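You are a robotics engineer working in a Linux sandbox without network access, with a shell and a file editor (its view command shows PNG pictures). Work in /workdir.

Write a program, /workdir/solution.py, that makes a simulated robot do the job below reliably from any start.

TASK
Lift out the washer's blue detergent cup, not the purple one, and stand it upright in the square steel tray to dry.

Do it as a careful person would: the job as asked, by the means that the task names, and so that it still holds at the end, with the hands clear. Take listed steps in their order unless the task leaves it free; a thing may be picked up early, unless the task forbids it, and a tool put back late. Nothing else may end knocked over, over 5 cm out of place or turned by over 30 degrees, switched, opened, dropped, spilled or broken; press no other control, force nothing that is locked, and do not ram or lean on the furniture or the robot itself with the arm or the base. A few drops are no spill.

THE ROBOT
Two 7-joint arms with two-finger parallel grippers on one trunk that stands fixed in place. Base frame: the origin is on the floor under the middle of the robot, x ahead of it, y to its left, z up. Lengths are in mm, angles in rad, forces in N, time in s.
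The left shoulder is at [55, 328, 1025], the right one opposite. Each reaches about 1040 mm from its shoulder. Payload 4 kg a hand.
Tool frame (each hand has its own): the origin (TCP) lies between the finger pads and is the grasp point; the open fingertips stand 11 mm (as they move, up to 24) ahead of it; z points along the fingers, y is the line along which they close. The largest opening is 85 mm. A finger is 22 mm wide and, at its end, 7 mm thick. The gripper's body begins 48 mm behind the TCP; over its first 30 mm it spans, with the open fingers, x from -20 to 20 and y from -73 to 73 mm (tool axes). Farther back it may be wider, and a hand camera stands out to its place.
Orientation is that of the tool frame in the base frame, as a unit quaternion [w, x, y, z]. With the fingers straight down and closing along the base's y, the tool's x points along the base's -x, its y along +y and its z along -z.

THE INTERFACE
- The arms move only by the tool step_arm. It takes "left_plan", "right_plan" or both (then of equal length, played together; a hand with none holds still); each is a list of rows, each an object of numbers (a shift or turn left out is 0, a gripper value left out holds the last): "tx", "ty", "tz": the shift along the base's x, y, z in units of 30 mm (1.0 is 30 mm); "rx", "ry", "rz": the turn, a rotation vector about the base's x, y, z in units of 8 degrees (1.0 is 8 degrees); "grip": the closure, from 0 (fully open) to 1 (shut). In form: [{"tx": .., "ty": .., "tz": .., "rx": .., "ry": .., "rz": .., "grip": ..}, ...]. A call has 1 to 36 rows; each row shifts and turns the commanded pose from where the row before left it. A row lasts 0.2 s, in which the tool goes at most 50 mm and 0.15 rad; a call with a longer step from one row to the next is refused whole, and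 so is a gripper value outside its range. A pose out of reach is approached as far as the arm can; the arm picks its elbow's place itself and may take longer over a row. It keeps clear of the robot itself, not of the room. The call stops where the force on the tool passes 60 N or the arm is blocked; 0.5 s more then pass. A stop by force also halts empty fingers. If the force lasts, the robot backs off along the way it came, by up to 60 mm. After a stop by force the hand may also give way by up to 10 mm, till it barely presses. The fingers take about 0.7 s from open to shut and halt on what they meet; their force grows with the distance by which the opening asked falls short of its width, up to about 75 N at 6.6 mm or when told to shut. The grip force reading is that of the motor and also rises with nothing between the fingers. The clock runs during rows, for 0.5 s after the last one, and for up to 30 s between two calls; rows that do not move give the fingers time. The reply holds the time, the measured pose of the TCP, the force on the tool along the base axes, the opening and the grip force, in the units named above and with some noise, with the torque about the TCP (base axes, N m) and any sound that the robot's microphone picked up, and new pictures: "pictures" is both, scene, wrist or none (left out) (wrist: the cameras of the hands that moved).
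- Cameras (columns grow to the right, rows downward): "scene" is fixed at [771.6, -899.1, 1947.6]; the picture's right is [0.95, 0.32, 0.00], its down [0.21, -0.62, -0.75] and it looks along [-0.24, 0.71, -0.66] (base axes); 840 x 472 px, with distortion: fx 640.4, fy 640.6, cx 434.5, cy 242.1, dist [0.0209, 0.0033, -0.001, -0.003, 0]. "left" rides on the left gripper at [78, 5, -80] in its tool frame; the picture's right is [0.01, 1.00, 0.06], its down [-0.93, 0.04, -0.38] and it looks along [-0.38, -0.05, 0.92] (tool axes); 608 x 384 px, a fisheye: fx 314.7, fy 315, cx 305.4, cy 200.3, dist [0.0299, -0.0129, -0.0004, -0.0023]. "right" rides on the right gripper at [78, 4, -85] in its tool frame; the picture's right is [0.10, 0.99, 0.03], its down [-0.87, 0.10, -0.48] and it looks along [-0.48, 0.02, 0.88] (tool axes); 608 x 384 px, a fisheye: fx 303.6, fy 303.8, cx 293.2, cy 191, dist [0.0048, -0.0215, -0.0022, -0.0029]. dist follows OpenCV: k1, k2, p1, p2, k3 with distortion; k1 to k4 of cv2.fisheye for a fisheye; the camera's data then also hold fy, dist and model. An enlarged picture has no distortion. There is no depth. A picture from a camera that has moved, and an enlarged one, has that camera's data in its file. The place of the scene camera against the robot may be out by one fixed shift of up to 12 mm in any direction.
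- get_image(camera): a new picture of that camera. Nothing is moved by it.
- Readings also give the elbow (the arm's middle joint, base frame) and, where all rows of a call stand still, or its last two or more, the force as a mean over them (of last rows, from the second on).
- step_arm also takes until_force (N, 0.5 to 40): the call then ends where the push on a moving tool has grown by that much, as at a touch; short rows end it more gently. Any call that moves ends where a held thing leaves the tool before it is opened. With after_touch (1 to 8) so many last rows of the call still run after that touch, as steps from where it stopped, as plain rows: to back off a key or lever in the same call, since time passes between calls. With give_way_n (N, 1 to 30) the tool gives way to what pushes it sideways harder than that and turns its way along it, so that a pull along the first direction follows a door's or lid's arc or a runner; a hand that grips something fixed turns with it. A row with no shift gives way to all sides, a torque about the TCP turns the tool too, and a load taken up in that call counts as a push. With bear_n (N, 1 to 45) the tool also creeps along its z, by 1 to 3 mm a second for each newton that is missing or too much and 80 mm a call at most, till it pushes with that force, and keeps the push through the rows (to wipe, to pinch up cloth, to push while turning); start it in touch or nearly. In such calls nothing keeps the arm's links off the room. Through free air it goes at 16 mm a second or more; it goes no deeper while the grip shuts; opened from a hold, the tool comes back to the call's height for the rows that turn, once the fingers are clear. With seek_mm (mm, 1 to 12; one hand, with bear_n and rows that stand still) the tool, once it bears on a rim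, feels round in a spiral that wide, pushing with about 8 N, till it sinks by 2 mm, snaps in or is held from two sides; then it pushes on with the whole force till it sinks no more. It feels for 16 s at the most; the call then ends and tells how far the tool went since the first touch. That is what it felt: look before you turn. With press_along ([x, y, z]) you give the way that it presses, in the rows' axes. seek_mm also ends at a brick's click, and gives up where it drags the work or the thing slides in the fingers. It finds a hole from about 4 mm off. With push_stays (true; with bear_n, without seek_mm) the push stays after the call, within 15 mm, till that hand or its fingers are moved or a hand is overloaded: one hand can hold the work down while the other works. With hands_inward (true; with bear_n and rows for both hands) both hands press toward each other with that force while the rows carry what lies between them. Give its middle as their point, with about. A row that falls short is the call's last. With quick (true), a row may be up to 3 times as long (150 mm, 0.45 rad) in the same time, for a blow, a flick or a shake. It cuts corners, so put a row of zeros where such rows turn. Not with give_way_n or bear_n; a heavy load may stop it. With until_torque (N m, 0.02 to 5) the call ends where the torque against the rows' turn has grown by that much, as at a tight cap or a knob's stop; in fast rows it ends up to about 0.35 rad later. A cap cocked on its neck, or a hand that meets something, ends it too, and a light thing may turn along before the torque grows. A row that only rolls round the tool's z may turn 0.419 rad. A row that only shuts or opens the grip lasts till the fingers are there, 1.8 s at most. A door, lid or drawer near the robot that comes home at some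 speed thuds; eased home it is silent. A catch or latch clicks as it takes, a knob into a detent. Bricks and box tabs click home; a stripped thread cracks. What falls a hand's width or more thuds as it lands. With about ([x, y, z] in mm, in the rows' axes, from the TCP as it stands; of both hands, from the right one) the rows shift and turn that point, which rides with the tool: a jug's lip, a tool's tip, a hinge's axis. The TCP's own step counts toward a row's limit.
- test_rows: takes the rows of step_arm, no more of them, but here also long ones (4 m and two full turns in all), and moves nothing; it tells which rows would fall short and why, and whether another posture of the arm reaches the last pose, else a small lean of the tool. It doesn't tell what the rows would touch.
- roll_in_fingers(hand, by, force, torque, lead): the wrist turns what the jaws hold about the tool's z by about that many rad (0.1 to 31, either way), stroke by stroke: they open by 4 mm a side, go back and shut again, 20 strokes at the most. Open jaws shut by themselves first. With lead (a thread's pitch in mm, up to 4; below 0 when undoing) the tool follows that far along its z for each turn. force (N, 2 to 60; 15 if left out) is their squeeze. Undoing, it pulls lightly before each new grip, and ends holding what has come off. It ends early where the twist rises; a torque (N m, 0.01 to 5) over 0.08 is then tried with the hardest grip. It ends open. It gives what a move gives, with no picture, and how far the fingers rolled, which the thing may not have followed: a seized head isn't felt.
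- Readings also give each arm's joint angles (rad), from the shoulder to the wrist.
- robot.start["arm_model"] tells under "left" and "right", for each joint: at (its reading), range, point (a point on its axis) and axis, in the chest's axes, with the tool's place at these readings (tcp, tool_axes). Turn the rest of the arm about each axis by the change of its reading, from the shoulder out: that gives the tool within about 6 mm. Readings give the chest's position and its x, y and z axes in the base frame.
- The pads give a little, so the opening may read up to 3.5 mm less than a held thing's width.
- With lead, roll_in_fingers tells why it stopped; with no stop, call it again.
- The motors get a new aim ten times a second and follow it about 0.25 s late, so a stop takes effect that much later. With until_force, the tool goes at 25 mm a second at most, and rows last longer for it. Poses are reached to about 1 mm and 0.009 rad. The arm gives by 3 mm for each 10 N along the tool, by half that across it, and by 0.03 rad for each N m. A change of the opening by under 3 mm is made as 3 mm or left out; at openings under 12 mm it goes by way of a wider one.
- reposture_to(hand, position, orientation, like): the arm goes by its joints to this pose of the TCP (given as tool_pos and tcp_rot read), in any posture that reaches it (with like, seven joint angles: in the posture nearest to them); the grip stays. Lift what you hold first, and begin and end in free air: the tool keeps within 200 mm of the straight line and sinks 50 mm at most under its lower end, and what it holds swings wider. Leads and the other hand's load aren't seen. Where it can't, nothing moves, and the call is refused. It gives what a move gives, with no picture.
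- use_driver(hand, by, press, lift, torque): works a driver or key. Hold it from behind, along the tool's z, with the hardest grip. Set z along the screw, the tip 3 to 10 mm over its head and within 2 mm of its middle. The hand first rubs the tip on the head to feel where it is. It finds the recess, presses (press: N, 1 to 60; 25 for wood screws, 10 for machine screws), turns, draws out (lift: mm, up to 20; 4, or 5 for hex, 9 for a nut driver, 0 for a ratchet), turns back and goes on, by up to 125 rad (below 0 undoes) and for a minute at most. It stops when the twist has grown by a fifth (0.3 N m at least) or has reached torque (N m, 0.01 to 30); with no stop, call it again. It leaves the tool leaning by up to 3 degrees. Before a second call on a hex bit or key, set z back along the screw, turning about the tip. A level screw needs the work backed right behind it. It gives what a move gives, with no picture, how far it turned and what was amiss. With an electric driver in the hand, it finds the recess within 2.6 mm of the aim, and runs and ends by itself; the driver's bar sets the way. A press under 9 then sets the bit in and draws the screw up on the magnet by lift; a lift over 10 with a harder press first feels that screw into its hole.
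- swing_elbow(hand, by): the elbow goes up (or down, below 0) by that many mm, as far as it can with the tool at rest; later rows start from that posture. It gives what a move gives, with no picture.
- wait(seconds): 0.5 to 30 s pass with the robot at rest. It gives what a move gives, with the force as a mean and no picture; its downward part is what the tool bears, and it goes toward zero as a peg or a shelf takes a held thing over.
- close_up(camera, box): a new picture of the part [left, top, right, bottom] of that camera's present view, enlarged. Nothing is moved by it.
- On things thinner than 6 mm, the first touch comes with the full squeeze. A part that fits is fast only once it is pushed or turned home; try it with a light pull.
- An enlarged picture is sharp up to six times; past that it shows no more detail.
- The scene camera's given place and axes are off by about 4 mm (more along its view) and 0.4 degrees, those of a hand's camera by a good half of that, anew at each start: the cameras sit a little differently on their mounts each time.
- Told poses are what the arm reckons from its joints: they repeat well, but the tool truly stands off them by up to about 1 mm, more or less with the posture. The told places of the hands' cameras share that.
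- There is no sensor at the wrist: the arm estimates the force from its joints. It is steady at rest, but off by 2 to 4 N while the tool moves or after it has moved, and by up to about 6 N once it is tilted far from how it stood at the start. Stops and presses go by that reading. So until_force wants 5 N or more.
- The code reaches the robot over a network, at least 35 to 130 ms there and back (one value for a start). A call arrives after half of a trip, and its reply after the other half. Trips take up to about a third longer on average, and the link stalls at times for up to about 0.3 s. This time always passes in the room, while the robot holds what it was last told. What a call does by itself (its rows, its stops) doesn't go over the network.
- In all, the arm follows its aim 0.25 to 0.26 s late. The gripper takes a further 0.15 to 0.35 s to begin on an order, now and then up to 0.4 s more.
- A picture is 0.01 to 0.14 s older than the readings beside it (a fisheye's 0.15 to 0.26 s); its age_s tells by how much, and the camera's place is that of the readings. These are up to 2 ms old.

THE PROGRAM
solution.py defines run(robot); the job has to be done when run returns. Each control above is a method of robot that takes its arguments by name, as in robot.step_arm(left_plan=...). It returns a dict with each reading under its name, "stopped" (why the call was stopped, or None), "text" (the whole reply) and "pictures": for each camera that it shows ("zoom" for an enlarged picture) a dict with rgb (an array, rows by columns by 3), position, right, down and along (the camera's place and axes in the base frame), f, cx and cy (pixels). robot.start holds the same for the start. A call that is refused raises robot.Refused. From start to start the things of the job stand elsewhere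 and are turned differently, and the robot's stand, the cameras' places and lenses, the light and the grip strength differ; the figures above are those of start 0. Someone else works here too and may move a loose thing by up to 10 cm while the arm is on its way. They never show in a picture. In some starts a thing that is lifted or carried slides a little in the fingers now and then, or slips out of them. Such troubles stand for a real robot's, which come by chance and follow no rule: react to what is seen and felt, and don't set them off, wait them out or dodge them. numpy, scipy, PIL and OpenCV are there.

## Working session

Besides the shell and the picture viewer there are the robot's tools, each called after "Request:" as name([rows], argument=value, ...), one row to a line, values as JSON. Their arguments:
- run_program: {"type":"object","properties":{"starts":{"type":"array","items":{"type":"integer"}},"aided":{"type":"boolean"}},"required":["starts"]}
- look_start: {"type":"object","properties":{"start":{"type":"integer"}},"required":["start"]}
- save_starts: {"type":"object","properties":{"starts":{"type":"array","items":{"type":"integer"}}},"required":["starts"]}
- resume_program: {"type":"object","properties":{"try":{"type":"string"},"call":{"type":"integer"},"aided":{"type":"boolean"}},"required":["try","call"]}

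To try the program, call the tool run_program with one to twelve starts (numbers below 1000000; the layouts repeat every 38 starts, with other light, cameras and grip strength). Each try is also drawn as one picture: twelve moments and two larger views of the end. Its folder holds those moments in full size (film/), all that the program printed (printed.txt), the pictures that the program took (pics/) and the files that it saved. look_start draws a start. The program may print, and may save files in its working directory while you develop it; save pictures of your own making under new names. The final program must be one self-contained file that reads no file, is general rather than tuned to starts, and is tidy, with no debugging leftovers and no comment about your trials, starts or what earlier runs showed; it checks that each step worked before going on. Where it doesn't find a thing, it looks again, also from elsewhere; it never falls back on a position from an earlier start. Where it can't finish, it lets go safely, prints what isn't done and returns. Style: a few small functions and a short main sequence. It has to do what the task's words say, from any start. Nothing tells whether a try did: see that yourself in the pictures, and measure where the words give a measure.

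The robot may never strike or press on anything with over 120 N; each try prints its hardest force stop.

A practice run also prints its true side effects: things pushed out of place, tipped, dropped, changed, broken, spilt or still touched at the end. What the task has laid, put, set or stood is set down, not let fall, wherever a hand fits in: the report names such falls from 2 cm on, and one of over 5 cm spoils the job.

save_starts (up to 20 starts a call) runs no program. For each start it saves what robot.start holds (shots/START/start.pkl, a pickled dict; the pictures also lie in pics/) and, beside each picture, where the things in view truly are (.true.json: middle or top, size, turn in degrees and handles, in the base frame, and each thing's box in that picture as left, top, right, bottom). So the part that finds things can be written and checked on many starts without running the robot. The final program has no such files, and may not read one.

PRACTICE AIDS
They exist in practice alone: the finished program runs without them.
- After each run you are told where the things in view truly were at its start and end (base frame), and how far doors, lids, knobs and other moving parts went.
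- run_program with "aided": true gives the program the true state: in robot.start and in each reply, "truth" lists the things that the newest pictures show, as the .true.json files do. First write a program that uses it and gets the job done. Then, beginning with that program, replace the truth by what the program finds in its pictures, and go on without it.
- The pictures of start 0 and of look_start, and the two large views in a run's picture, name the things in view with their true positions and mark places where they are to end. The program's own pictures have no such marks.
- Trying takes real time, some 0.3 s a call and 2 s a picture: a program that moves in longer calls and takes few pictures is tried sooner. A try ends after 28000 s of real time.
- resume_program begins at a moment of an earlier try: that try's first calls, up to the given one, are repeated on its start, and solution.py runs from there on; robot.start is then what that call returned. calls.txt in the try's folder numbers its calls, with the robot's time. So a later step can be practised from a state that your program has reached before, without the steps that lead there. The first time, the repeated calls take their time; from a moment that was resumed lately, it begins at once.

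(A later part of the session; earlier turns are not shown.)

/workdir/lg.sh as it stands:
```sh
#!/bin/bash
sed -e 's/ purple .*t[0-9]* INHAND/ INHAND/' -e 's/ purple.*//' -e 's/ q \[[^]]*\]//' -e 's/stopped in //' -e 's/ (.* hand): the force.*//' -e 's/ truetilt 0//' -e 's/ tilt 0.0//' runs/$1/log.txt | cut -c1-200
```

Request:
run_program(starts=[2015,2016,2014,2022,2045,2021], aided=true)

```text
start 2015: the program ran to its end; ended at 72 s after 40 calls; force stops 0; side effects: none; picture: runs/024_start2015/film.png
truly, at the start (base frame, mm): detergent cup middle [783.0, 163.0, 1248.0], turned -135.0 degrees; steel tray middle [853.0, -188.0, 1345.0], turned 24.0 degrees; dryer water drawer middle [418.0, -450.0, 1248.0], slid to 0.0 (shut 0.0, open 215.0); dryer door middle [214.0, -565.0, 899.0], turned to 0.0 degrees (shut 0.0, open 105.0); washer dispenser drawer middle [768.0, 182.0, 1248.0], slid to 210.2 (shut 0.0, open 215.0)
truly, at the end (base frame, mm): detergent cup middle [779.0, 162.0, 1248.0], turned -133.0 degrees; steel tray middle [853.0, -188.0, 1345.0], turned 24.0 degrees; washer signal button middle [690.0, -103.0, 1235.0], slid to -0.0 (shut 0.0, open 2.0); washer spin speed button middle [721.0, -73.0, 1235.0], slid to -0.0 (shut 0.0, open 2.0); washer temperature button middle [752.0, -43.0, 1235.0], slid to -0.0 (shut 0.0, open 2.0); dryer water drawer middle [418.0, -450.0, 1248.0], slid to 0.0 (shut 0.0, open 215.0); washer power button middle [786.0, -11.0, 1235.0], slid to -0.0 (shut 0.0, open 2.0); washer dispenser drawer middle [766.0, 185.0, 1248.0], slid to 213.7 (shut 0.0, open 215.0)
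truly, parts that move: dryer water drawer slides from 0 (shut) to 215 (open) mm: 0 at the start, 0 to 0 on the way, 0 at the end; dryer door turns from 0 (shut) to 105 (open) degrees: 0 at the start, 0 to 0 on the way, 0 at the end; washer dispenser drawer slides from 0 (shut) to 215 (open) mm: 210.2 at the start, 210.2 to 213.7 on the way, 213.7 at the end; washer power button slides from 0 (shut) to 2 (open) mm: -0 at the start, -0 to -0 on the way, -0 at the end; washer temperature button slides from 0 (shut) to 2 (open) mm: -0 at the start, -0 to -0 on the way, -0 at the end; washer door turns from 0 (shut) to 105 (open) degrees: 0 at the start, 0 to 0 on the way, 0 at the end; washer signal button slides from 0 (shut) to 2 (open) mm: -0 at the start, -0 to -0 on the way, -0 at the end; washer spin speed button slides from 0 (shut) to 2 (open) mm: -0 at the start, -0 to -0 on the way, -0 at the end
=strad p27 +0.3 | =strad p27 +8.7* | Setback: practice | Setback: practice | Setback: practice | Setback: practice | Setback: practice | Setback: practice | Not done: the blue cup was not seen standing in the tray (every attempt failed). | =withd p27 +3.2

start 2016: the program ran to its end; ended at 94 s after 50 calls; force stops 0; side effects: none; picture: runs/024_start2016/film.png
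truly, at the start (base frame, mm): detergent cup middle [757.0, 189.0, 1240.0], turned -128.0 degrees; steel tray middle [772.0, -372.0, 1338.0], turned 154.0 degrees; dryer water drawer middle [459.0, -467.0, 1241.0], slid to 0.0 (shut 0.0, open 215.0); dryer door middle [272.0, -608.0, 891.0], turned to 0.0 degrees (shut 0.0, open 105.0); washer dispenser drawer middle [728.0, 202.0, 1241.0], slid to 201.1 (shut 0.0, open 215.0)
truly, at the end (base frame, mm): detergent cup middle [773.0, -375.0, 1352.0], turned 177.0 degrees; steel tray middle [772.0, -372.0, 1338.0], turned 154.0 degrees; washer program dial middle [558.0, -235.0, 1256.0], turned to 0.0 degrees (shut 0.0, open 280.0); washer dispenser drawer middle [728.0, 202.0, 1241.0], slid to 201.1 (shut 0.0, open 215.0); washer signal button middle [682.0, -86.0, 1227.0], slid to -0.0 (shut 0.0, open 2.0); washer spin speed button middle [709.0, -52.0, 1227.0], slid to -0.0 (shut 0.0, open 2.0)
truly, parts that move: dryer water drawer slides from 0 (shut) to 215 (open) mm: 0 at the start, 0 to 0 on the way, 0 at the end; dryer door turns from 0 (shut) to 105 (open) degrees: 0 at the start, 0 to 0 on the way, 0 at the end; washer dispenser drawer slides from 0 (shut) to 215 (open) mm: 201.1 at the start, 201.1 to 201.1 on the way, 201.1 at the end; washer start button slides from 0 (shut) to 2 (open) mm: -0 at the start, -0 to -0 on the way, -0 at the end; washer power button slides from 0 (shut) to 2 (open) mm: -0 at the start, -0 to -0 on the way, -0 at the end; washer temperature button slides from 0 (shut) to 2 (open) mm: -0 at the start, -0 to -0 on the way, -0 at the end; washer door turns from 0 (shut) to 105 (open) degrees: 0 at the start, 0 to 0 on the way, 0 at the end; washer program dial turns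 from 0 (shut) to 280 (open) degrees: 0 at the start, 0 to 0 on the way, 0 at the end
=strad p28 -0.4 | =strad p28 +8.3* | practice late 1.57 | =stand p28 +58.7* | Setback: the cup did not get down to the tray's floor | =stand p28 +16.1* | The blue cup stands upright in the tray.

start 2014: the program ran to its end; ended at 95 s after 49 calls; force stops 0; side effects: none; picture: runs/024_start2014/film.png
truly, at the start (base frame, mm): detergent cup middle [746.0, 45.0, 1244.0], turned -139.0 degrees; steel tray middle [611.0, -484.0, 1342.0], turned -116.0 degrees; washer temperature button middle [685.0, -141.0, 1231.0], slid to -0.0 (shut 0.0, open 2.0); washer door middle [645.0, -184.0, 895.0], turned to 0.0 degrees (shut 0.0, open 105.0); washer power button middle [721.0, -111.0, 1231.0], slid to -0.0 (shut 0.0, open 2.0)
truly, at the end (base frame, mm): detergent cup middle [609.0, -486.0, 1356.0], turned 164.0 degrees; steel tray middle [610.0, -484.0, 1342.0], turned -116.0 degrees
truly, parts that move: washer temperature button slides from 0 (shut) to 2 (open) mm: -0 at the start, -0 to -0 on the way, -0 at the end; washer door turns from 0 (shut) to 105 (open) degrees: 0 at the start, 0 to 0 on the way, 0 at the end; washer power button slides from 0 (shut) to 2 (open) mm: -0 at the start, -0 to -0 on the way, -0 at the end; washer program dial turns from 0 (shut) to 280 (open) degrees: 0 at the start, 0 to 0 on the way, 0 at the end; washer dispenser drawer slides from 0 (shut) to 215 (open) mm: 189.8 at the start, 189.8 to 189.8 on the way, 189.8 at the end; dryer water drawer slides from 0 (shut) to 215 (open) mm: 0 at the start, 0 to 0 on the way, 0 at the end; dryer power button slides from 0 (shut) to 2 (open) mm: -0 at the start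, -0 to -0 on the way, -0 at the end; dryer temperature button slides from 0 (shut) to 2 (open) mm: -0 at the start, -0 to -0 on the way, -0 at the end
=strad p42 +0.2 | =strad p42 +8.8* | practice late 3.14 | =stand p42 +65.9* | Setback: the cup did not get down to the tray's floor | =stand p42 +29.8* | The blue cup stands upright in the tray.

start 2022: the program ran to its end; ended at 82 s after 44 calls; force stops 0; side effects: none; picture: runs/024_start2022/film.png
truly, at the start (base frame, mm): detergent cup middle [734.0, 184.0, 1244.0], turned -134.0 degrees; steel tray middle [789.0, -277.0, 1342.0], turned -20.0 degrees; dryer water drawer middle [379.0, -433.0, 1244.0], slid to 0.0 (shut 0.0, open 215.0); washer dispenser drawer middle [712.0, 205.0, 1244.0], slid to 199.0 (shut 0.0, open 215.0); dryer door middle [179.0, -555.0, 895.0], turned to 0.0 degrees (shut 0.0, open 105.0); washer door middle [661.0, -59.0, 895.0], turned to 0.0 degrees (shut 0.0, open 105.0)
truly, at the end (base frame, mm): detergent cup middle [786.0, -280.0, 1356.0], turned 177.0 degrees; steel tray middle [789.0, -277.0, 1342.0], turned -20.0 degrees; washer program dial middle [500.0, -212.0, 1260.0], turned to 0.0 degrees (shut 0.0, open 280.0); washer dispenser drawer middle [712.0, 205.0, 1244.0], slid to 199.0 (shut 0.0, open 215.0)
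truly, parts that move: dryer water drawer slides from 0 (shut) to 215 (open) mm: 0 at the start, 0 to 0 on the way, 0 at the end; washer dispenser drawer slides from 0 (shut) to 215 (open) mm: 199 at the start, 199 to 199 on the way, 199 at the end; dryer door turns from 0 (shut) to 105 (open) degrees: 0 at the start, 0 to 0 on the way, 0 at the end; washer door turns from 0 (shut) to 105 (open) degrees: 0 at the start, 0 to 0 on the way, 0 at the end; washer power button slides from 0 (shut) to 2 (open) mm: -0 at the start, -0 to -0 on the way, -0 at the end; washer temperature button slides from 0 (shut) to 2 (open) mm: -0 at the start, -0 to -0 on the way, -0 at the end; washer program dial turns from 0 (shut) to 280 (open) degrees: 0 at the start, 0 to 0 on the way, 0 at the end
=strad p33 -0.4 | =strad p33 +4.0 | practice early 4.7 | =stand p33 +16.9* | The blue cup stands upright in the tray.

start 2045: the program ran to its end; ended at 78 s after 44 calls; force stops 0; side effects: none; picture: runs/024_start2045/film.png
truly, at the start (base frame, mm): detergent cup middle [680.0, 221.0, 1234.0], turned -128.0 degrees; steel tray middle [791.0, -311.0, 1331.0], turned -112.0 degrees; washer program dial middle [487.0, -198.0, 1250.0], turned to 0.0 degrees (shut 0.0, open 280.0); dryer water drawer middle [387.0, -430.0, 1234.0], slid to 0.0 (shut 0.0, open 215.0); washer dispenser drawer middle [657.0, 240.0, 1234.0], slid to 203.8 (shut 0.0, open 215.0); washer spin speed button middle [639.0, -16.0, 1221.0], slid to -0.0 (shut 0.0, open 2.0); dryer door middle [200.0, -570.0, 885.0], turned to 0.0 degrees (shut 0.0, open 105.0); washer door middle [634.0, -31.0, 885.0], turned to 0.0 degrees (shut 0.0, open 105.0); softener cup middle [760.0,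 158.0, 1234.0], turned -128.0 degrees
truly, at the end (base frame, mm): detergent cup middle [793.0, -310.0, 1346.0], turned 174.0 degrees; steel tray middle [791.0, -310.0, 1331.0], turned -112.0 degrees; washer program dial middle [487.0, -198.0, 1250.0], turned to 0.0 degrees (shut 0.0, open 280.0); dryer water drawer middle [387.0, -430.0, 1234.0], slid to 0.0 (shut 0.0, open 215.0); washer dispenser drawer middle [657.0, 240.0, 1234.0], slid to 203.8 (shut 0.0, open 215.0); washer spin speed button middle [639.0, -16.0, 1221.0], slid to -0.0 (shut 0.0, open 2.0); softener cup middle [760.0, 158.0, 1234.0], turned -128.0 degrees; washer temperature button middle [666.0, 18.0, 1221.0], slid to -0.0 (shut 0.0, open 2.0)
truly, parts that move: washer program dial turns from 0 (shut) to 280 (open) degrees: 0 at the start, 0 to 0 on the way, 0 at the end; dryer water drawer slides from 0 (shut) to 215 (open) mm: 0 at the start, 0 to 0 on the way, 0 at the end; washer dispenser drawer slides from 0 (shut) to 215 (open) mm: 203.8 at the start, 203.8 to 203.8 on the way, 203.8 at the end; washer spin speed button slides from 0 (shut) to 2 (open) mm: -0 at the start, -0 to -0 on the way, -0 at the end; dryer door turns from 0 (shut) to 105 (open) degrees: 0 at the start, 0 to 0 on the way, 0 at the end; washer door turns from 0 (shut) to 105 (open) degrees: 0 at the start, 0 to 0 on the way, 0 at the end; washer temperature button slides from 0 (shut) to 2 (open) mm: -0 at the start, -0 to -0 on the way, -0 at the end; washer power button slides from 0 (shut) to 2 (open) mm: -0 at the start, -0 to -0 on the way, -0 at the end
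=strad p36 +0.3 | =strad p36 +7.4* | practice early 0 | =stand p36 +18.8* | The blue cup stands upright in the tray.

start 2021: the program ran to its end; ended at 196 s after 109 calls; force stops 0; side effects: none; picture: runs/024_start2021/film.png
truly, at the start (base frame, mm): detergent cup middle [748.0, 121.0, 1246.0], turned -134.0 degrees; steel tray middle [794.0, -139.0, 1343.0], turned 40.0 degrees; dryer water drawer middle [396.0, -482.0, 1246.0], slid to 0.0 (shut 0.0, open 215.0); washer program dial middle [517.0, -262.0, 1262.0], turned to 0.0 degrees (shut 0.0, open 280.0); washer start button middle [617.0, -167.0, 1233.0], slid to -0.0 (shut 0.0, open 2.0); dryer door middle [196.0, -604.0, 897.0], turned to 0.0 degrees (shut 0.0, open 105.0); washer dispenser drawer middle [735.0, 151.0, 1246.0], slid to 193.8 (shut 0.0, open 215.0); washer door middle [679.0, -110.0, 897.0], turned to 0.0 degrees (shut 0.0, open 105.0); washer temperature button middle [715.0, -64.0, 1233.0], slid to -0.0 (shut 0.0, open 2.0)
truly, at the end (base frame, mm): detergent cup middle [794.0, -138.0, 1358.0], turned -172.0 degrees; steel tray middle [794.0, -139.0, 1343.0], turned 40.0 degrees; washer program dial middle [517.0, -262.0, 1262.0], turned to 0.0 degrees (shut 0.0, open 280.0); washer start button middle [617.0, -167.0, 1233.0], slid to -0.0 (shut 0.0, open 2.0); washer signal button middle [655.0, -125.0, 1233.0], slid to -0.0 (shut 0.0, open 2.0); washer spin speed button middle [685.0, -94.0, 1233.0], slid to -0.0 (shut 0.0, open 2.0); washer temperature button middle [715.0, -64.0, 1233.0], slid to -0.0 (shut 0.0, open 2.0); dryer water drawer middle [396.0, -482.0, 1246.0], slid to 0.0 (shut 0.0, open 215.0); washer power button middle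 [748.0, -30.0, 1233.0], slid to -0.0 (shut 0.0, open 2.0); washer dispenser drawer middle [736.0, 150.0, 1246.0], slid to 192.4 (shut 0.0, open 215.0)
truly, parts that move: dryer water drawer slides from 0 (shut) to 215 (open) mm: 0 at the start, 0 to 0 on the way, 0 at the end; washer program dial turns from 0 (shut) to 280 (open) degrees: 0 at the start, 0 to 0 on the way, 0 at the end; washer start button slides from 0 (shut) to 2 (open) mm: -0 at the start, -0 to -0 on the way, -0 at the end; dryer door turns from 0 (shut) to 105 (open) degrees: 0 at the start, 0 to 0 on the way, 0 at the end; washer dispenser drawer slides from 0 (shut) to 215 (open) mm: 193.8 at the start, 191.7 to 193.8 on the way, 192.4 at the end; washer door turns from 0 (shut) to 105 (open) degrees: 0 at the start, 0 to 0 on the way, 0 at the end; washer temperature button slides from 0 (shut) to 2 (open) mm: -0 at the start, -0 to -0 on the way, -0 at the end; washer power button slides from 0 (shut) to 2 (open) mm: -0 at the start, -0 to -0 on the way, -0 at the end
=strad p35 +0.3 | =strad p35 +9.2* | Setback: stopped in row 6 (right hand): the held thing left the tool; the commanded pose is now the measured one | =strad p29 -0.7 | Setback: the cup is not between the fingers | =strad p33 +3.1 | =strad p33 +16.1* | Setback: the fingers did not get down over the cup's wall | =strad p33 +0.3 | =strad p33 +10.2* | Setback: stopped in row 3 (right hand): the held thing left the tool; the commanded pose is now the measured one | =strad p31 +1.2* | =strad p31 +7.7* | practice early 3.9 | =stand p31 +15.6* | The blue cup stands upright in the tray.
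```

```bash
cd /workdir && ./lg.sh 024_start2021 | grep -vE "  fit (deter 1|steel)" | sed -e 's/ t [0-9.]* / /' -e 's/ tray \[.*t0//' | sed -n 22,112p | grep -vE "move/look|open/get_clear|open/straddle" | cut -c1-150
```

```text
=strad p35 +0.3
20 move/straddle [ 767.7   90.2 1291.5] h47 p33 gap 12.4 F [ 2.6 -1.  -0.6]  
21 feel/_f [ 768.8   89.6 1275.8] h46 p35 gap 12.4 F [ 2.2 -0.8  1.2] STOP row 13
=strad p35 +9.2*
22 move/straddle [ 768.6   89.9 1275.9] h47 p35 gap 12.4 F [ 1.5 -1.2 -0.6]  
23 open/pick_up [ 768.4   89.6 1276.4] h47 p35 gap 4.0 F [ 2.8 -0.7  1.8]  INH [-20.9 -38.9  23.9] t0
24 move/get_clear [ 768.9   90.2 1331.4] h47 p28 gap 3.6 F [ 0.8 -0.7 -0.9]  INH [-21.7 -39.   24.1] t8
25 move/get_clear [ 768.8   89.1 1371. ] h47 p23 gap 3.6 F [ 2.5 -0.7 -1.9]  INH [-21.9 -38.6  24.2] t13
26 move/get_clear [ 768.    89.8 1439.9] h47 p13 gap 0.0 F [ 3.3 -0.9 -1. ] STOP row 6 (right hand): the held thing left the tool; the commanded pose 
Setback: row 6 (right hand): the held thing left the tool; the commanded pose is now the measured one
27 move/get_clear [ 768.2   89.6 1472.3] h46 p8 gap 0.0 F [ 2.7 -0.1 -1.4]  
30 PIC look/find cup [ 765.  134. 1262.] y-134 t35
32 PIC look/look_closely cup [ 765.  134. 1262.] y-134 t35
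34 PIC look/look_closely cup [ 765.  134. 1262.] y-134 t35
    fit deter 2 [ 752.8  149.8 1286.3] yaw 46.4 tilt 36.7 score 0.43 err [ 2.5 -0.  -2.2] yaw 0.4 truetilt 35
    fit softe 2 [ 804.7   52.5 1348.4] yaw 42.2 score 0.09 err [-10.2  12.9  69.4] yaw -2.8
36 move/straddle_leaning [ 780.   107.8 1348.4] h47 p23 gap 49.2 F [ 2.4 -1.4 -1.4]  
37 feel/_f [ 780.5  107.5 1312.5] h46 p28 gap 49.2 F [ 2.3 -1.2 -0.8]  
=strad p29 -0.7
38 open/pick_up [ 780.   107.8 1312.6] h46 p28 gap 0.0 F [ 1.6 -1.  -0.3]  
Setback: the cup is not between the fingers
39 move/get_clear [ 780.6  107.7 1368.4] h46 p21 gap 0.0 F [ 2.5 -1.2 -1.5]  
40 move/get_clear [ 779.3  108.4 1407.4] h46 p15 gap 0.0 F [ 2.8 -0.9 -0.6]  
41 move/get_clear [ 779.8  107.5 1472.9] h46 p5 gap 0.0 F [ 2.5 -0.8 -1.1]  
44 PIC look/find cup [ 763.  126. 1246.] y-135 t0
46 PIC look/look_closely cup [ 763.  126. 1246.] y-135 t0
48 PIC look/look_closely cup [ 763.  126. 1246.] y-135 t0
    fit deter 2 [ 764.3  128.7 1275.5] yaw 45.5 score 0.64 err [ 2.8  0.9 -3.5] yaw 0.5
    fit softe 2 [ 821.9   52.6 1276.4] yaw 45.6 score 0.41 err [ 1.8  0.5 -2.6] yaw 0.6
50 move/straddle [ 783.    94.  1308.5] h46 p29 gap 12.0 F [ 2.1 -0.5 -1.5]  
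51 feel/_f [ 782.2   93.6 1292.8] h45 p31 gap 12.0 F [ 1.6 -1.2  2.1]  
=strad p33 +3.1
52 move/straddle [ 777.3   99.4 1292.3] h46 p32 gap 12.0 F [ 1.2 -0.9  0.8]  
53 feel/_f [ 776.5  101.  1283.2] h46 p33 gap 11.6 F [-0.2  1.4 -0.1] STOP row 8
=strad p33 +16.1*
Setback: the fingers did not get down over the cup's wall
54 move/get_clear [ 778.3   99.3 1336.8] h46 p26 gap 12.0 F [ 2.  -0.6 -1.2]  
55 move/get_clear [ 776.1  101.3 1378.6] h46 p20 gap 12.0 F [ 2.7 -1.5 -2. ]  
56 move/get_clear [ 777.1  101.1 1473.5] h46 p6 gap 12.0 F [ 2.7 -1.5 -0.8]  
59 PIC look/find cup [ 756.  132. 1246.] y-133 t0
61 PIC look/look_closely cup [ 756.  132. 1246.] y-133 t0
63 PIC look/look_closely cup [ 756.  132. 1246.] y-133 t0
    fit deter 2 [ 757.5  134.8 1275.3] yaw 46.8 score 0.60 err [ 3.   0.8 -3.7] yaw -0.2
    fit softe 2 [ 829.7   49.  1273.6] yaw 46.0 score 0.39 err [ 4.   1.5 -5.4] yaw -1.0
65 move/straddle [ 779.4   97.5 1307.2] h47 p29 gap 12.4 F [ 2.2 -0.5 -0.8]  
66 feel/_f [ 779.9   97.8 1289.7] h47 p31 gap 12.4 F [ 1.8 -1.3 -0.9]  
=strad p33 +0.3
67 move/straddle [ 776.3  100.3 1291.1] h47 p32 gap 12.4 F [ 1.1 -0.6 -1.2]  
68 feel/_f [ 776.5   99.9 1277. ] h47 p32 gap 12.4 F [ 2.7 -1.   0.4] STOP row 10
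=strad p33 +10.2*
69 move/straddle [ 776.6  101.  1278. ] h47 p33 gap 12.4 F [ 1.3 -1.3 -1.2]  
70 open/pick_up [ 776.6   99.4 1279.7] h47 p33 gap 3.6 F [ 3.5 -1.4  1.5]  INH [-23.  -38.6  25. ] t1
71 move/get_clear [ 776.4  100.7 1333.9] h47 p26 gap 3.6 F [ 1.5 -0.6 -1.7]  INH [-24.  -38.3  25.7] t8
72 move/get_clear [ 777.2   98.7 1373.7] h46 p21 gap 0.0 F [ 3.  -1.8 -1. ] STOP row 3 (right hand): the held thing left the tool; the commanded pose 
Setback: row 3 (right hand): the held thing left the tool; the commanded pose is now the measured one
73 move/get_clear [ 777.2   98.9 1428.1] h47 p12 gap 0.0 F [ 3.3 -1.3 -0.3]  
74 move/get_clear [ 777.    97.8 1474.1] h46 p6 gap 0.0 F [ 3.  -1.  -1.7]  
77 PIC look/find cup [ 772.  134. 1246.] y-134 t0
79 PIC look/look_closely cup [ 772.  134. 1246.] y-134 t0
81 PIC look/look_closely cup [ 772.  134. 1246.] y-134 t0
    fit deter 2 [ 772.6  137.7 1275.6] yaw 46.4 score 0.62 err [ 3.1  2.1 -3.4] yaw 0.4
    fit softe 2 [ 827.1   48.9 1276.4] yaw 46.4 score 0.42 err [ 2.9  2.6 -2.6] yaw -0.6
83 move/straddle [ 794.   100.3 1307.4] h46 p27 gap 12.0 F [ 2.1 -1.6 -1.2]  
84 feel/_f [ 793.6  101.3 1290.5] h46 p29 gap 12.0 F [ 1.2 -0.6 -1.2] STOP row 10
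=strad p31 +1.2*
85 move/straddle [ 791.1  104.7 1292.3] h47 p29 gap 12.0 F [ 2.2 -1.3 -0.9]  
86 feel/_f [ 789.8  103.2 1275.8] h47 p31 gap 12.0 F [ 1.6 -0.3  0.4] STOP row 13
=strad p31 +7.7*
87 move/straddle [ 791.5  103.  1276.3] h46 p31 gap 12.0 F [ 2.2 -0.1  0.1]  
88 open/pick_up [ 790.3  103.5 1277.3] h47 p31 gap 4.8 F [ 2.6 -1.2  1.4]  INH [-22.2 -39.1  22.3] t1
89 move/get_clear [ 791.5  103.3 1332.4] h46 p24 gap 4.4 F [ 1.8 -2.  -0.8]  INH [-22.9 -38.7  23.6] t8
```

```bash
cd /workdir && cat main.py
```

```text
"""Lift the blue detergent cup out of the washer's drawer and stand it in the steel tray."""
from collections import namedtuple
from itertools import product
from types import SimpleNamespace

import cv2
import numpy as np
from numpy.linalg import norm
from scipy.spatial.transform import Rotation

UP = np.array([0.0, 0.0, 1.0])
UPPER_ARM, FOREARM, HAND, REACH = 421, 315, 310, 727
DRAWER_HEIGHT = 1275  # Roughly; only for the first search.
# The washer, measured from the "seat": the rim of the cup in the drawer, x to the left, y to the front.
TOP, FRONT, TRAY_RIM, CLEAR = 42, -140, 87, 195
PLACES_ON_TOP = np.array([(-250, -330, TRAY_RIM), (-80, -300, TRAY_RIM), (-420, -300, TRAY_RIM)])
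CUP_SPACING = 102
PROUD = 25  # The rim of the cup in the tray stands this far above the tray's.
PINCH = np.array([-12, -40, 0])  # Where the fingers take the cup's wall.
STRADDLE = 12.2  # The opening with which the fingers fit over that wall.
FLAT, STEEP = 0.08, 0.8  # The range of the hand's pitch.

Rim = namedtuple("Rim", "centre axes score")
Shape = namedtuple("Shape", "name shade symmetry points normals")
Hold = namedtuple("Hold", "pos axes pitch")


class Setback(Exception):
    """A step did not have the result that the next one needs."""


def level(angle):
    return np.array([np.cos(angle), np.sin(angle), 0.0])


def bearing(vector):
    return np.arctan2(vector[1], vector[0])


def turned(vector):
    return Rotation.from_rotvec(vector).as_matrix()


def at_height(point, z):
    return np.r_[point[:2], z]


def tool_axes(heading, pitch):
    """Fingers pitched below the level, closing sideways, with the camera on top."""
    return Rotation.from_euler("ZYZ", [heading, np.pi / 2 + pitch, np.pi]).as_matrix()


# Seeing: cups and tray are found by their rims, which show as thin light bands.

def tint(rgb, low, high):
    r, g, b = np.moveaxis(rgb, -1, 0)
    vivid = np.clip(((b - np.minimum(r, g)) / (b + 12) - 0.2) / 0.15, 0, 1)
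    hue = (g - r) / np.maximum(b - np.minimum(r, g), 1)
    return np.sqrt(b) * vivid * np.clip((hue - low) / 0.15, 0, 1) * np.clip((high - hue) / 0.15, 0, 1)


def lightness(rgb):
    return np.sqrt(rgb.min(axis=-1))


def outline(quarter):
    """Evenly spaced points and outward normals of a rim, from the corners of one quarter."""
    half = np.vstack([quarter, np.multiply(quarter, [-1, 1])[-2::-1]])
    ring = np.vstack([half, -half[1:]])
    along = np.r_[0, np.cumsum(norm(np.diff(ring, axis=0), axis=1))]
    at = np.linspace(0, along[-1], 160, endpoint=False)
    points = np.c_[np.interp(at, along, ring[:, 0]), np.interp(at, along, ring[:, 1]), 0 * at]
    normals = np.cross(np.roll(points, -1, 0) - np.roll(points, 1, 0), UP)
    return points, normals / norm(normals, axis=1)[:, None]


CUP = Shape("blue cup", lambda rgb: tint(rgb, -0.12, 0.8), np.pi,
            *outline([(64.7, 0), (63, 29), (57.5, 35.6), (47, 39), (0, 40)]))
PURPLE_CUP = CUP._replace(name="purple cup", shade=lambda rgb: tint(rgb, -1.0, -0.12))
TRAY = Shape("tray", lightness, np.pi / 2, *outline([(99, 0), (99, 79), (96.3, 89), (89, 96.3), (79, 99), (0, 99)]))


def project(pic, points):
    x, y, z = np.moveaxis((points - pic["position"]) @ np.c_[pic["right"], pic["down"], pic["along"]], -1, 0)
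    k = pic.get("dist", np.zeros(5))
    if pic.get("model") == "fisheye":
        r = np.hypot(x, y) + 1e-9
        t = np.minimum(np.arctan2(r, z), 1.4)
        s = t * np.polyval([*k[::-1], 1], t * t) / r
        x, y = x * s, y * s
    else:
        x, y = np.clip([x, y] / np.maximum(z, 1), -1.5, 1.5)
        r = x * x + y * y
        s = np.polyval([k[4], k[1], k[0], 1], r) + 2 * k[2] * y + 2 * k[3] * x
        x, y = x * s + k[3] * r, y * s + k[2] * r
    return np.stack([pic["cx"] + pic["f"] * x, pic["cy"] + pic.get("fy", pic["f"]) * y], -1).astype(np.float32)


def sampler(pic, shade):
    """A function that gives the picture's shade at points of the room."""
    image = shade(cv2.GaussianBlur(pic["rgb"].astype(np.float32), (0, 0), 0.7))
    return lambda points: cv2.remap(image, project(pic, points), None, cv2.INTER_LINEAR, borderValue=np.nan)


def ranked(rims):
    return sorted(rims, key=lambda rim: -rim.score)


def leans(rim):
    return rim.axes[2, 2] < 0.9999


def search_rim(pic, shape, near, span, plane=np.eye(3), cell=2.0):
    """The best match in a plan view of a plane through near."""
    size = int(norm(shape.points, axis=1).max() / cell) + 4
    ticks = cell * np.arange(-size - span // cell, size + span // cell + 1)
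    grid = near + np.dstack(np.meshgrid(ticks, ticks)) @ plane.T[:2]
    plan = cv2.GaussianBlur(sampler(pic, shape.shade)(grid), (0, 0), 1.0)
    edges = np.nan_to_num(np.dstack(np.gradient(plan)[::-1]))
    edges /= norm(edges, axis=2, keepdims=True) + 0.25
    matches = []
    for yaw in np.linspace(0, shape.symmetry, 45, endpoint=False):
        axes, stencil = turned(yaw * UP), np.zeros((2 * size + 1, 2 * size + 1, 2), np.float32)
        for side in (-1, 1):
            col, row, _ = np.round((shape.points + 3 * side * shape.normals) @ axes.T / cell + size).astype(int).T
            np.add.at(stencil, (row, col), -side * (shape.normals @ axes.T)[:, :2] / (2 * len(row)))
        _, score, _, (col, row) = cv2.minMaxLoc(cv2.matchTemplate(edges, stencil, cv2.TM_CCORR))
        matches.append(Rim(grid[row + size, col + size], plane @ axes, score))
    return ranked(matches)[0]


def fit_rim(pics, shape, guess):
    """Refine a rim's pose in all pictures at once (cross-entropy search), keeping near its height."""
    shades = [sampler(pic, shape.shade) for pic in pics]
    rng, tilt = np.random.default_rng(0), 0.1 * leans(guess)
    moves = rng.normal(size=(200, 6)) * [4, 4, 6, tilt, tilt, 0.03]
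    sight = pics[0]["position"] - guess.centre
    moves[:, :2] += moves[:, 2:3] * sight[:2] / sight[2]
    for _ in range(14):
        axes = (turned(moves[:, 3:]) @ guess.axes).transpose(0, 2, 1)
        lines = [(shape.points + k * shape.normals) @ axes + guess.centre + moves[:, None, :3] for k in (-4.2, 0, 4.2)]
        inner, middle, outer = (np.array([shade(line) for shade in shades]) for line in lines)
        steps = np.nan_to_num([middle - inner, middle - outer])
        scores = (steps / (np.abs(steps) + 1)).mean(axis=(0, 1, 3)) - (moves[:, 2] / 60) ** 2
        best = moves[np.argsort(-scores)[:25]]
        moves = rng.multivariate_normal(best.mean(axis=0), 1.5 * np.cov(best.T), len(moves))
    move = best.mean(axis=0)
    return Rim(guess.centre + move[:3], turned(move[3:]) @ guess.axes, scores.max())


def locate(pic, shape, near, span, heights):
    """The best level rim at one of the heights; for a cup that matches none well, leaning ones too."""
    found = [fit_rim([pic], shape, search_rim(pic, shape, at_height(near, z), span)) for z in heights]
    if shape is CUP and 0.05 < ranked(found)[0].score < 0.42:
        planes = [turned(lean * level(way * np.pi / 4)) for lean in (0.35, 0.7) for way in range(8)]
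        leaning = [search_rim(pic, shape, rim.centre + 8 * UP, 60, plane) for rim in found for plane in planes]
        found += [fit_rim([pic], shape, rim) for rim in ranked(leaning)[:6]]
    return ranked(found)[0]


def facing(rim, direction):
    """The same rim, with its x axis toward the given side."""
    flip = np.copysign(1, rim.axes[:, 0] @ direction)
    return rim._replace(axes=rim.axes * [flip, flip, 1])


class Arm:
    """One arm: its latest readings, its reach and its checked moves."""

    def __init__(self, robot, side):
        self.robot, self.side, self.reply = robot, side, robot.start
        model = robot.start["arm_model"][side]
        self.shoulder = at_height(model["point"][0], 0) + robot.start["chest position"]
        self.mirror = np.sign(model["axis"][0][2])
        self.camera_error = np.zeros(3)
        self.hold = None

    def read(self, name):
        return np.array(self.reply[f"{self.side}_{name}"])

    @property
    def pos(self):
        return self.read("tool_pos")

    @property
    def axes(self):
        return Rotation.from_quat(np.roll(self.read("tcp_rot"), -1)).as_matrix()

    @property
    def holding(self):
        return self.hold is not None and 1 < self.read("finger_gap") < 9

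    def check_hold(self):
        if not self.holding:
            raise Setback("the cup is not between the fingers")

    def stretch(self, pos, axes):
        return pos - HAND * axes[:, 2] - self.shoulder

    def spare(self, pos, axes):
        return REACH - norm(self.stretch(pos, axes))

    def flattened(self, pos, axes):
        """The axes, pitched up until pos is within reach."""
        for _ in range(80):
            if self.spare(pos, axes) < 0:
                axes = axes @ turned([0, 0.01, 0])
        return axes

    def drawn_in(self, pos, axes):
        """The place, drawn toward the shoulder until it is within reach."""
        stretch = self.stretch(pos, axes)
        excess = norm(stretch[:2]) - np.sqrt(max(REACH**2 - stretch[2] ** 2, 0))
        return pos - max(excess, 0) * level(bearing(stretch))

    def posture(self, pos, axes):
        """The joint angles that keep the elbow highest, and the elbow's place."""
        stretch = self.stretch(pos, axes)
        d, heading = min(norm(stretch), REACH), bearing(stretch)
        bend = np.arccos((d * d - UPPER_ARM**2 - FOREARM**2) / (2 * UPPER_ARM * FOREARM))
        lean = np.arccos(stretch[2] / norm(stretch)) - np.arcsin(FOREARM * np.sin(bend) / d)
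        forearm = Rotation.from_euler("ZY", [heading, lean + bend])
        twist, nod, roll = (forearm.inv() * Rotation.from_matrix(axes * [-1, -1, 1])).as_euler("ZYZ")
        joints = np.array([heading, lean, 0, bend, -twist, nod, -roll])
        joints[::2] *= self.mirror
        return joints, self.shoulder + UPPER_ARM * (np.sin(lean) * level(heading) + np.cos(lean) * UP)

    def call(self, control, **arguments):
        try:
            self.reply = control(**arguments)
        except self.robot.Refused as refusal:
            raise Setback(str(refusal)) from refusal

    def step(self, rows, **options):
        self.call(self.robot.step_arm, **{f"{self.side}_plan": rows}, **options)

    def glide(self, pos, axes, stride, **options):
        shift, turn = pos - self.pos, Rotation.from_matrix(self.flattened(pos, axes) @ self.axes.T).as_rotvec()
        count = int(np.clip(np.ceil(max(norm(shift), 350 * norm(turn)) / stride), 1, 36))
        row = np.r_[shift / 30, np.degrees(turn) / 8] / count
        self.step([dict(zip(("tx", "ty", "tz", "rx", "ry", "rz"), row.tolist()))] * count, **options)

    def move(self, pos, axes, stride=35):
        self.glide(pos, axes, min(stride, 22) if self.holding else stride)
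        if self.reply["stopped"] or norm(self.pos - pos) > 8:
            raise Setback(self.reply["stopped"] or "the hand fell short of its aim")

    def feel(self, pos, axes):
        """Creep toward pos, and stop at a touch."""
        self.glide(pos, axes, 2, until_force=5)

    def open(self, gap):
        self.hold = None
        self.step([{"grip": 1 - gap / 85}] * 3)

    def rise(self):
        """Draw the hanging hand in from the machines' knobs and handles, lift it and roll its camera to the top."""
        inward = -np.sign(self.shoulder[1])
        low, high = self.shoulder + [(250, 110 * inward, 105), (300, 70 * inward, 420)]
        self.move(low, self.axes)
        self.move(high, tool_axes(0, 0.8) * [-1, -1, 1])
        self.move(high, self.axes @ turned(self.mirror * self.read("joint angles")[6] * UP), 48)

    def perch(self, heading, distance):
        """Hold the hand out above the furniture."""
        if self.axes[2, 0] < 0.5:
            self.rise()
        self.move(self.shoulder + distance * level(heading) + 465 * UP, tool_axes(heading, 0.35))

    def lift_elbow(self):
        self.call(self.robot.swing_elbow, hand=self.side, by=150)
        self.call(self.robot.reposture_to, hand=self.side, position=self.pos.tolist(),
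                  orientation=self.read("tcp_rot").tolist(), like=self.posture(self.pos, self.axes)[0].tolist())

    def picture(self):
        pic = self.robot.get_image(camera=self.side)["pictures"][self.side]
        return {**pic, "position": pic["position"] - self.axes @ self.camera_error}

    def look(self, point, heading, back):
        """A picture from short of the point, looking ahead and down, and past the cup if it is held."""
        axes = tool_axes(heading, 0.42)
        pos = point - back * level(heading) - 95 * self.holding * axes[:, 1]
        self.move(self.drawn_in(pos, tool_axes(heading, 0.33)), axes)
        return self.picture()

    def calibrate(self):
        """Correct the camera's place by where it sees the light edges of the open finger pads."""
        pic, offsets, pad = self.picture(), np.arange(-8, 8, 0.2), 46.8
        light = sampler(pic, lightness)

        def line(y):
            spots = np.stack(np.broadcast_arrays(11, y + offsets, np.arange(-20, -5)[:, None]), -1)
            return light(self.pos + spots @ self.axes.T).mean(axis=0)

        bands = [line(y - 2) + line(y + 2) - line(y - 3.4) - line(y + 3.4) for y in (-pad, pad)]
        left, right = offsets[np.argmax(bands, axis=1)]
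        sight = (pic["position"] - self.pos) @ self.axes - [11, 0, -13]
        self.camera_error += [0, (left + right) / 2, 0] + sight * (right - left) / (2 * pad)


# Finding the drawer, the cup and the tray.

def spot_drawer(robot, arm):
    """The seat, roughly: from the scene, a close-up of it, or else with the hand raised to look."""
    pic = robot.start["pictures"]["scene"]
    for camera in (arm.side, "scene", None):
        seat = search_rim(pic, CUP, np.array([600, 0, DRAWER_HEIGHT]), 900)
        seat = ranked([seat, search_rim(scene_close_up(robot, seat.centre), CUP, seat.centre, 80)])[0]
        if seat.score > 0.3:
            return facing(seat, np.cross(UP, seat.centre))
        if camera:
            arm.perch(0.3, 400)
            pic = robot.get_image(camera=camera)["pictures"][camera]
    raise Setback("the blue cup is not to be seen")


def scene_close_up(robot, point):
    whole = robot.start["pictures"]["scene"]
    col, row = np.clip(project(whole, point), 70, np.subtract(whole["rgb"].shape[1::-1], 70)).astype(int).tolist()
    return robot.close_up(camera="scene", box=[col - 70, row - 70, col + 70, row + 70])["pictures"]["zoom"]


def find(arm, seat, shape, likely, rises):
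    """Look at the likely places, then along the washer's top, until the rim shows plainly in mid-picture."""
    for place in [*likely, *(seat.centre + PLACES_ON_TOP @ seat.axes.T)]:
        for _ in range(2):
            pic = arm.look(at_height(place, seat.centre[2] + CLEAR), bearing(place - arm.shoulder), 150)
            rim = locate(pic, shape, place, 280, seat.centre[2] + np.array(rises))
            if rim.score > 0.32 and norm((rim.centre - place)[:2]) < 60:
                return rim
            if rim.score < 0.15:
                break
            place = rim.centre
    raise Setback(f"no upright {shape.name} is to be seen")


def look_closely(arm, cup):
    """The cup's exact pose, and by how much the purple cup narrows the gap beside its wall."""
    heading, beside = bearing(cup.axes[:, 0]), -20 * cup.axes[:, 1]
    far = arm.look(at_height(cup.centre + beside, arm.pos[2]), heading, 140)
    cup = facing(locate(far, CUP, cup.centre, 100, cup.centre[2] + np.array([-15, 0, 15])), cup.axes[:, 0])
    if cup.score < 0.36:
        raise Setback("the cup does not stand where it was seen")
    pics = [far, arm.look(cup.centre + beside + 65 * UP, heading, 85)]
    cup = fit_rim(pics, CUP, cup)
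    if cup.score < 0.38:
        raise Setback("the two views of the cup disagree")
    purple = fit_rim(pics, PURPLE_CUP, search_rim(pics[1], PURPLE_CUP, cup.centre - CUP_SPACING * cup.axes[:, 1], 24))
    crowding = CUP_SPACING - (cup.centre - purple.centre) @ cup.axes[:, 1]
    return cup, np.clip(crowding, 0, 12) if purple.score > 0.25 else 0


def in_drawer(cup, seat):
    return cup.centre[2] < seat.centre[2] + TOP


def in_tray(cup, tray):
    rim = (cup.centre + CUP.points @ cup.axes.T - tray.centre) @ tray.axes
    return np.abs(rim[:, :2]).max() < 103 and np.abs(rim[:, 2] - PROUD).max() < 12


# Planning: the washer's top is at the limit of the arm's reach, so the hand lies nearly level.

def pinch_point(pitch):
    """The TCP in the cup's frame, as deep as the rim lets the hand go at this pitch."""
    return PINCH + (15 - 30 * np.sin(pitch)) * UP


def elbow_room(arm, seat, pos, axes):
    """How far the middle lines of the arm's links stay from the washer."""
    elbow = arm.posture(pos, axes)[1]
    links = np.vstack([np.linspace(arm.shoulder, elbow, 15), np.linspace(elbow, pos - HAND * axes[:, 2], 12)])
    _, ahead, height = ((links - seat.centre) @ seat.axes).T
    return np.hypot(np.maximum(ahead - FRONT, 0), np.maximum(height - TOP, 0)).min()


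def placings(arm, seat, tray, pitch, room_wanted):
    """Rated places and headings of the hand that stand the cup well inside the tray."""
    for turn in np.radians(np.arange(-45, 46, 7.5)):
        heading = bearing(tray.centre - arm.shoulder) + turn
        frame, axes, flat = turned(heading * UP), tool_axes(heading, pitch), tool_axes(heading, FLAT)
        for dx, dy in product(np.arange(-28, 29, 7), repeat=2):
            pos = tray.centre + tray.axes @ [dx, dy, PROUD] + frame @ pinch_point(pitch)
            spare = min(arm.spare(pos, axes), arm.spare(pos + 65 * UP, flat))
            if spare >= 0 and np.abs(CUP.points @ frame.T @ tray.axes + [dx, dy, 0]).max() < 83:
                room = elbow_room(arm, seat, pos, axes)
                if room > room_wanted:
                    yield min(room, 110) + 0.4 * min(spare, 40) - 0.5 * np.hypot(dx, dy) - 3 * abs(turn), pos, heading


def plan_placing(arm, scene, steepest):
    """The best placing at the steepest pitch that has one: the steeper, the deeper the fingers bite."""
    for room_wanted, pitch in product((100, 65), np.arange(steepest, 0.17, -0.035)):
        rated = list(placings(arm, scene.seat, scene.tray, pitch, room_wanted))
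        if rated:
            _, pos, heading = max(rated, key=lambda placing: placing[0])
            return pos, heading, pitch
    raise Setback("the cup or the tray is out of reach")


def way_up(arm, seat, pos, axes):
    """Places above pos, up to the height at which a held cup clears everything on the washer."""
    clear, flat = seat.centre[2] + CLEAR, tool_axes(bearing(axes[:, 2]), FLAT)
    heights = [z for z in (pos[2] + 55, pos[2] + 95) if z < clear - 20] + [clear]
    return [arm.drawn_in(at_height(pos, z), flat) for z in heights]


# The steps of the job.

def get_ready(robot):
    """Find the drawer, and raise the hand that reaches it."""
    right, left = Arm(robot, "right"), Arm(robot, "left")
    seat = spot_drawer(robot, right)
    arm = right if right.spare(seat.centre + seat.axes @ PINCH, seat.axes @ tool_axes(0, 0.2)) > -20 else left
    arm.perch(bearing(seat.centre + seat.axes @ PLACES_ON_TOP[0] - arm.shoulder), 565)
    arm.lift_elbow()
    arm.calibrate()
    return arm, seat


def straddle(arm, cup, pitch, crowding):
    """Dip the fingertips over the cup's wall, ease it off the purple cup and feel on down. Gives the felt rim."""
    axes, pos = cup.axes @ tool_axes(0, pitch), cup.centre + cup.axes @ pinch_point(pitch)
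    tips_in = cup.centre + cup.axes @ (PINCH + [0, crowding / 2 - 1.3, 20 * np.sin(pitch) + 11 * np.cos(pitch) - 6])
    eased = pos + (crowding + 2.5) * cup.axes[:, 1]
    arm.open(STRADDLE)
    arm.move(tips_in + 18 * UP, axes, 20)
    arm.feel(tips_in, axes)
    arm.move(at_height(eased, arm.pos[2] + 1), axes, 3)
    arm.feel(eased - 7 * UP, axes)
    short = arm.pos[2] - pos[2]
    if short > 6:
        raise Setback("the fingers did not get down over the cup's wall")
    arm.move(arm.pos + UP, axes)
    return cup._replace(centre=cup.centre + short * UP)


def straddle_leaning(arm, cup, pitch):
    """Lower wider fingers over the sloping wall, so that their closing turns the cup upright."""
    roll = np.arcsin(-cup.axes[2, 1])
    upright, slope = cup.axes @ turned([roll, 0, 0]), 22 * np.tan(roll)
    axes = upright @ tool_axes(0, pitch)
    pos = cup.centre + cup.axes @ PINCH + upright @ (pinch_point(pitch) - PINCH + [0, -slope, 2])
    arm.open(STRADDLE + 2 * abs(slope) + 4)
    arm.move(pos + 35 * UP, axes, 20)
    arm.feel(pos, axes)
    if arm.pos[2] > pos[2] + 6:
        raise Setback("the fingers did not get down over the leaning cup's wall")


def pick_up(arm, scene):
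    """Pinch the cup's wall, as steeply as the arm can both here and at the tray."""
    cup, crowding = look_closely(arm, facing(scene.cup, scene.cup.centre - arm.shoulder))
    steepest = arm.flattened(cup.centre + cup.axes @ PINCH, tool_axes(bearing(cup.axes[:, 0]), STEEP))
    *_, pitch = plan_placing(arm, scene, np.arcsin(steepest[:, 0] @ cup.axes[:, 0]))
    if leans(cup):
        straddle_leaning(arm, cup, pitch)
    else:
        cup = straddle(arm, cup, pitch, crowding)
        if in_drawer(cup, scene.seat):
            scene.seat = cup
    arm.open(0)
    arm.hold = Hold(arm.pos, arm.axes, pitch)
    arm.check_hold()


def get_clear(arm, seat):
    """Raise the hand above everything on the washer, and open it there if it is empty."""
    axes = arm.axes
    for pos in way_up(arm, seat, arm.pos, axes):
        arm.move(pos, axes, 14)
    if not arm.holding:
        arm.open(85)


def stand_in_tray(arm, scene):
    """See where the tray is now, lower the cup into it until it stands, and let go."""
    scene.tray = find(arm, scene.seat, TRAY, [scene.tray.centre], [TRAY_RIM])
    pos, heading, pitch = plan_placing(arm, scene, arm.hold.pitch)
    axes = tool_axes(heading, pitch)
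    arm.move(way_up(arm, scene.seat, pos, axes)[-1], axes)
    arm.move(pos + 65 * UP, axes, 10)
    arm.check_hold()
    arm.feel(pos - 12 * UP, axes)
    if arm.pos[2] > pos[2] + 33:
        raise Setback("the cup did not get down to the tray's floor")
    arm.open(STRADDLE + 4)


def is_done(arm, scene):
    """Look where the cup has come to rest, and whether that is upright in the tray."""
    get_clear(arm, scene.seat)
    likely = [arm.pos + arm.axes @ PINCH, scene.seat.centre]
    scene.cup = find(arm, scene.seat, CUP, likely, [0, TRAY_RIM + PROUD])
    if in_drawer(scene.cup, scene.seat):
        scene.cup = scene.cup._replace(axes=scene.seat.axes)
        return False
    scene.tray = find(arm, scene.seat, TRAY, [scene.tray.centre], [TRAY_RIM])
    return in_tray(scene.cup, scene.tray)


def move_cup(arm, seat):
    tray = find(arm, seat, TRAY, [], TRAY_RIM + np.array([-12, 0, 12]))
    scene = SimpleNamespace(seat=seat, cup=seat, tray=tray)
    for _ in range(6):
        try:
            if not arm.holding:
                pick_up(arm, scene)
            get_clear(arm, scene.seat)
            stand_in_tray(arm, scene)
        except Setback as setback:
            print(f"Setback: {setback}")
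        if not arm.holding and is_done(arm, scene):
            return
    raise Setback("every attempt failed")


def withdraw(arm, seat):
    """Put a cup that is still held back where it was taken, and draw the hand away."""
    try:
        if arm.holding:
            pos, axes, _ = arm.hold
            get_clear(arm, seat)
            for above in reversed(way_up(arm, seat, pos, axes)):
                arm.move(above, axes, 14)
            arm.feel(pos - 3 * UP, axes)
            arm.open(STRADDLE)
        get_clear(arm, seat)
        arm.perch(bearing(arm.pos - arm.shoulder), 450)
    except Setback as setback:
        print(f"Not done: the hand was not drawn clear ({setback}).")


def run(robot):
    arm = None
    try:
        arm, seat = get_ready(robot)
        move_cup(arm, seat)
        print("The blue cup stands upright in the tray.")
    except Setback as setback:
        print(f"Not done: the blue cup was not seen standing in the tray ({setback}).")
    if arm:
        withdraw(arm, seat)
```

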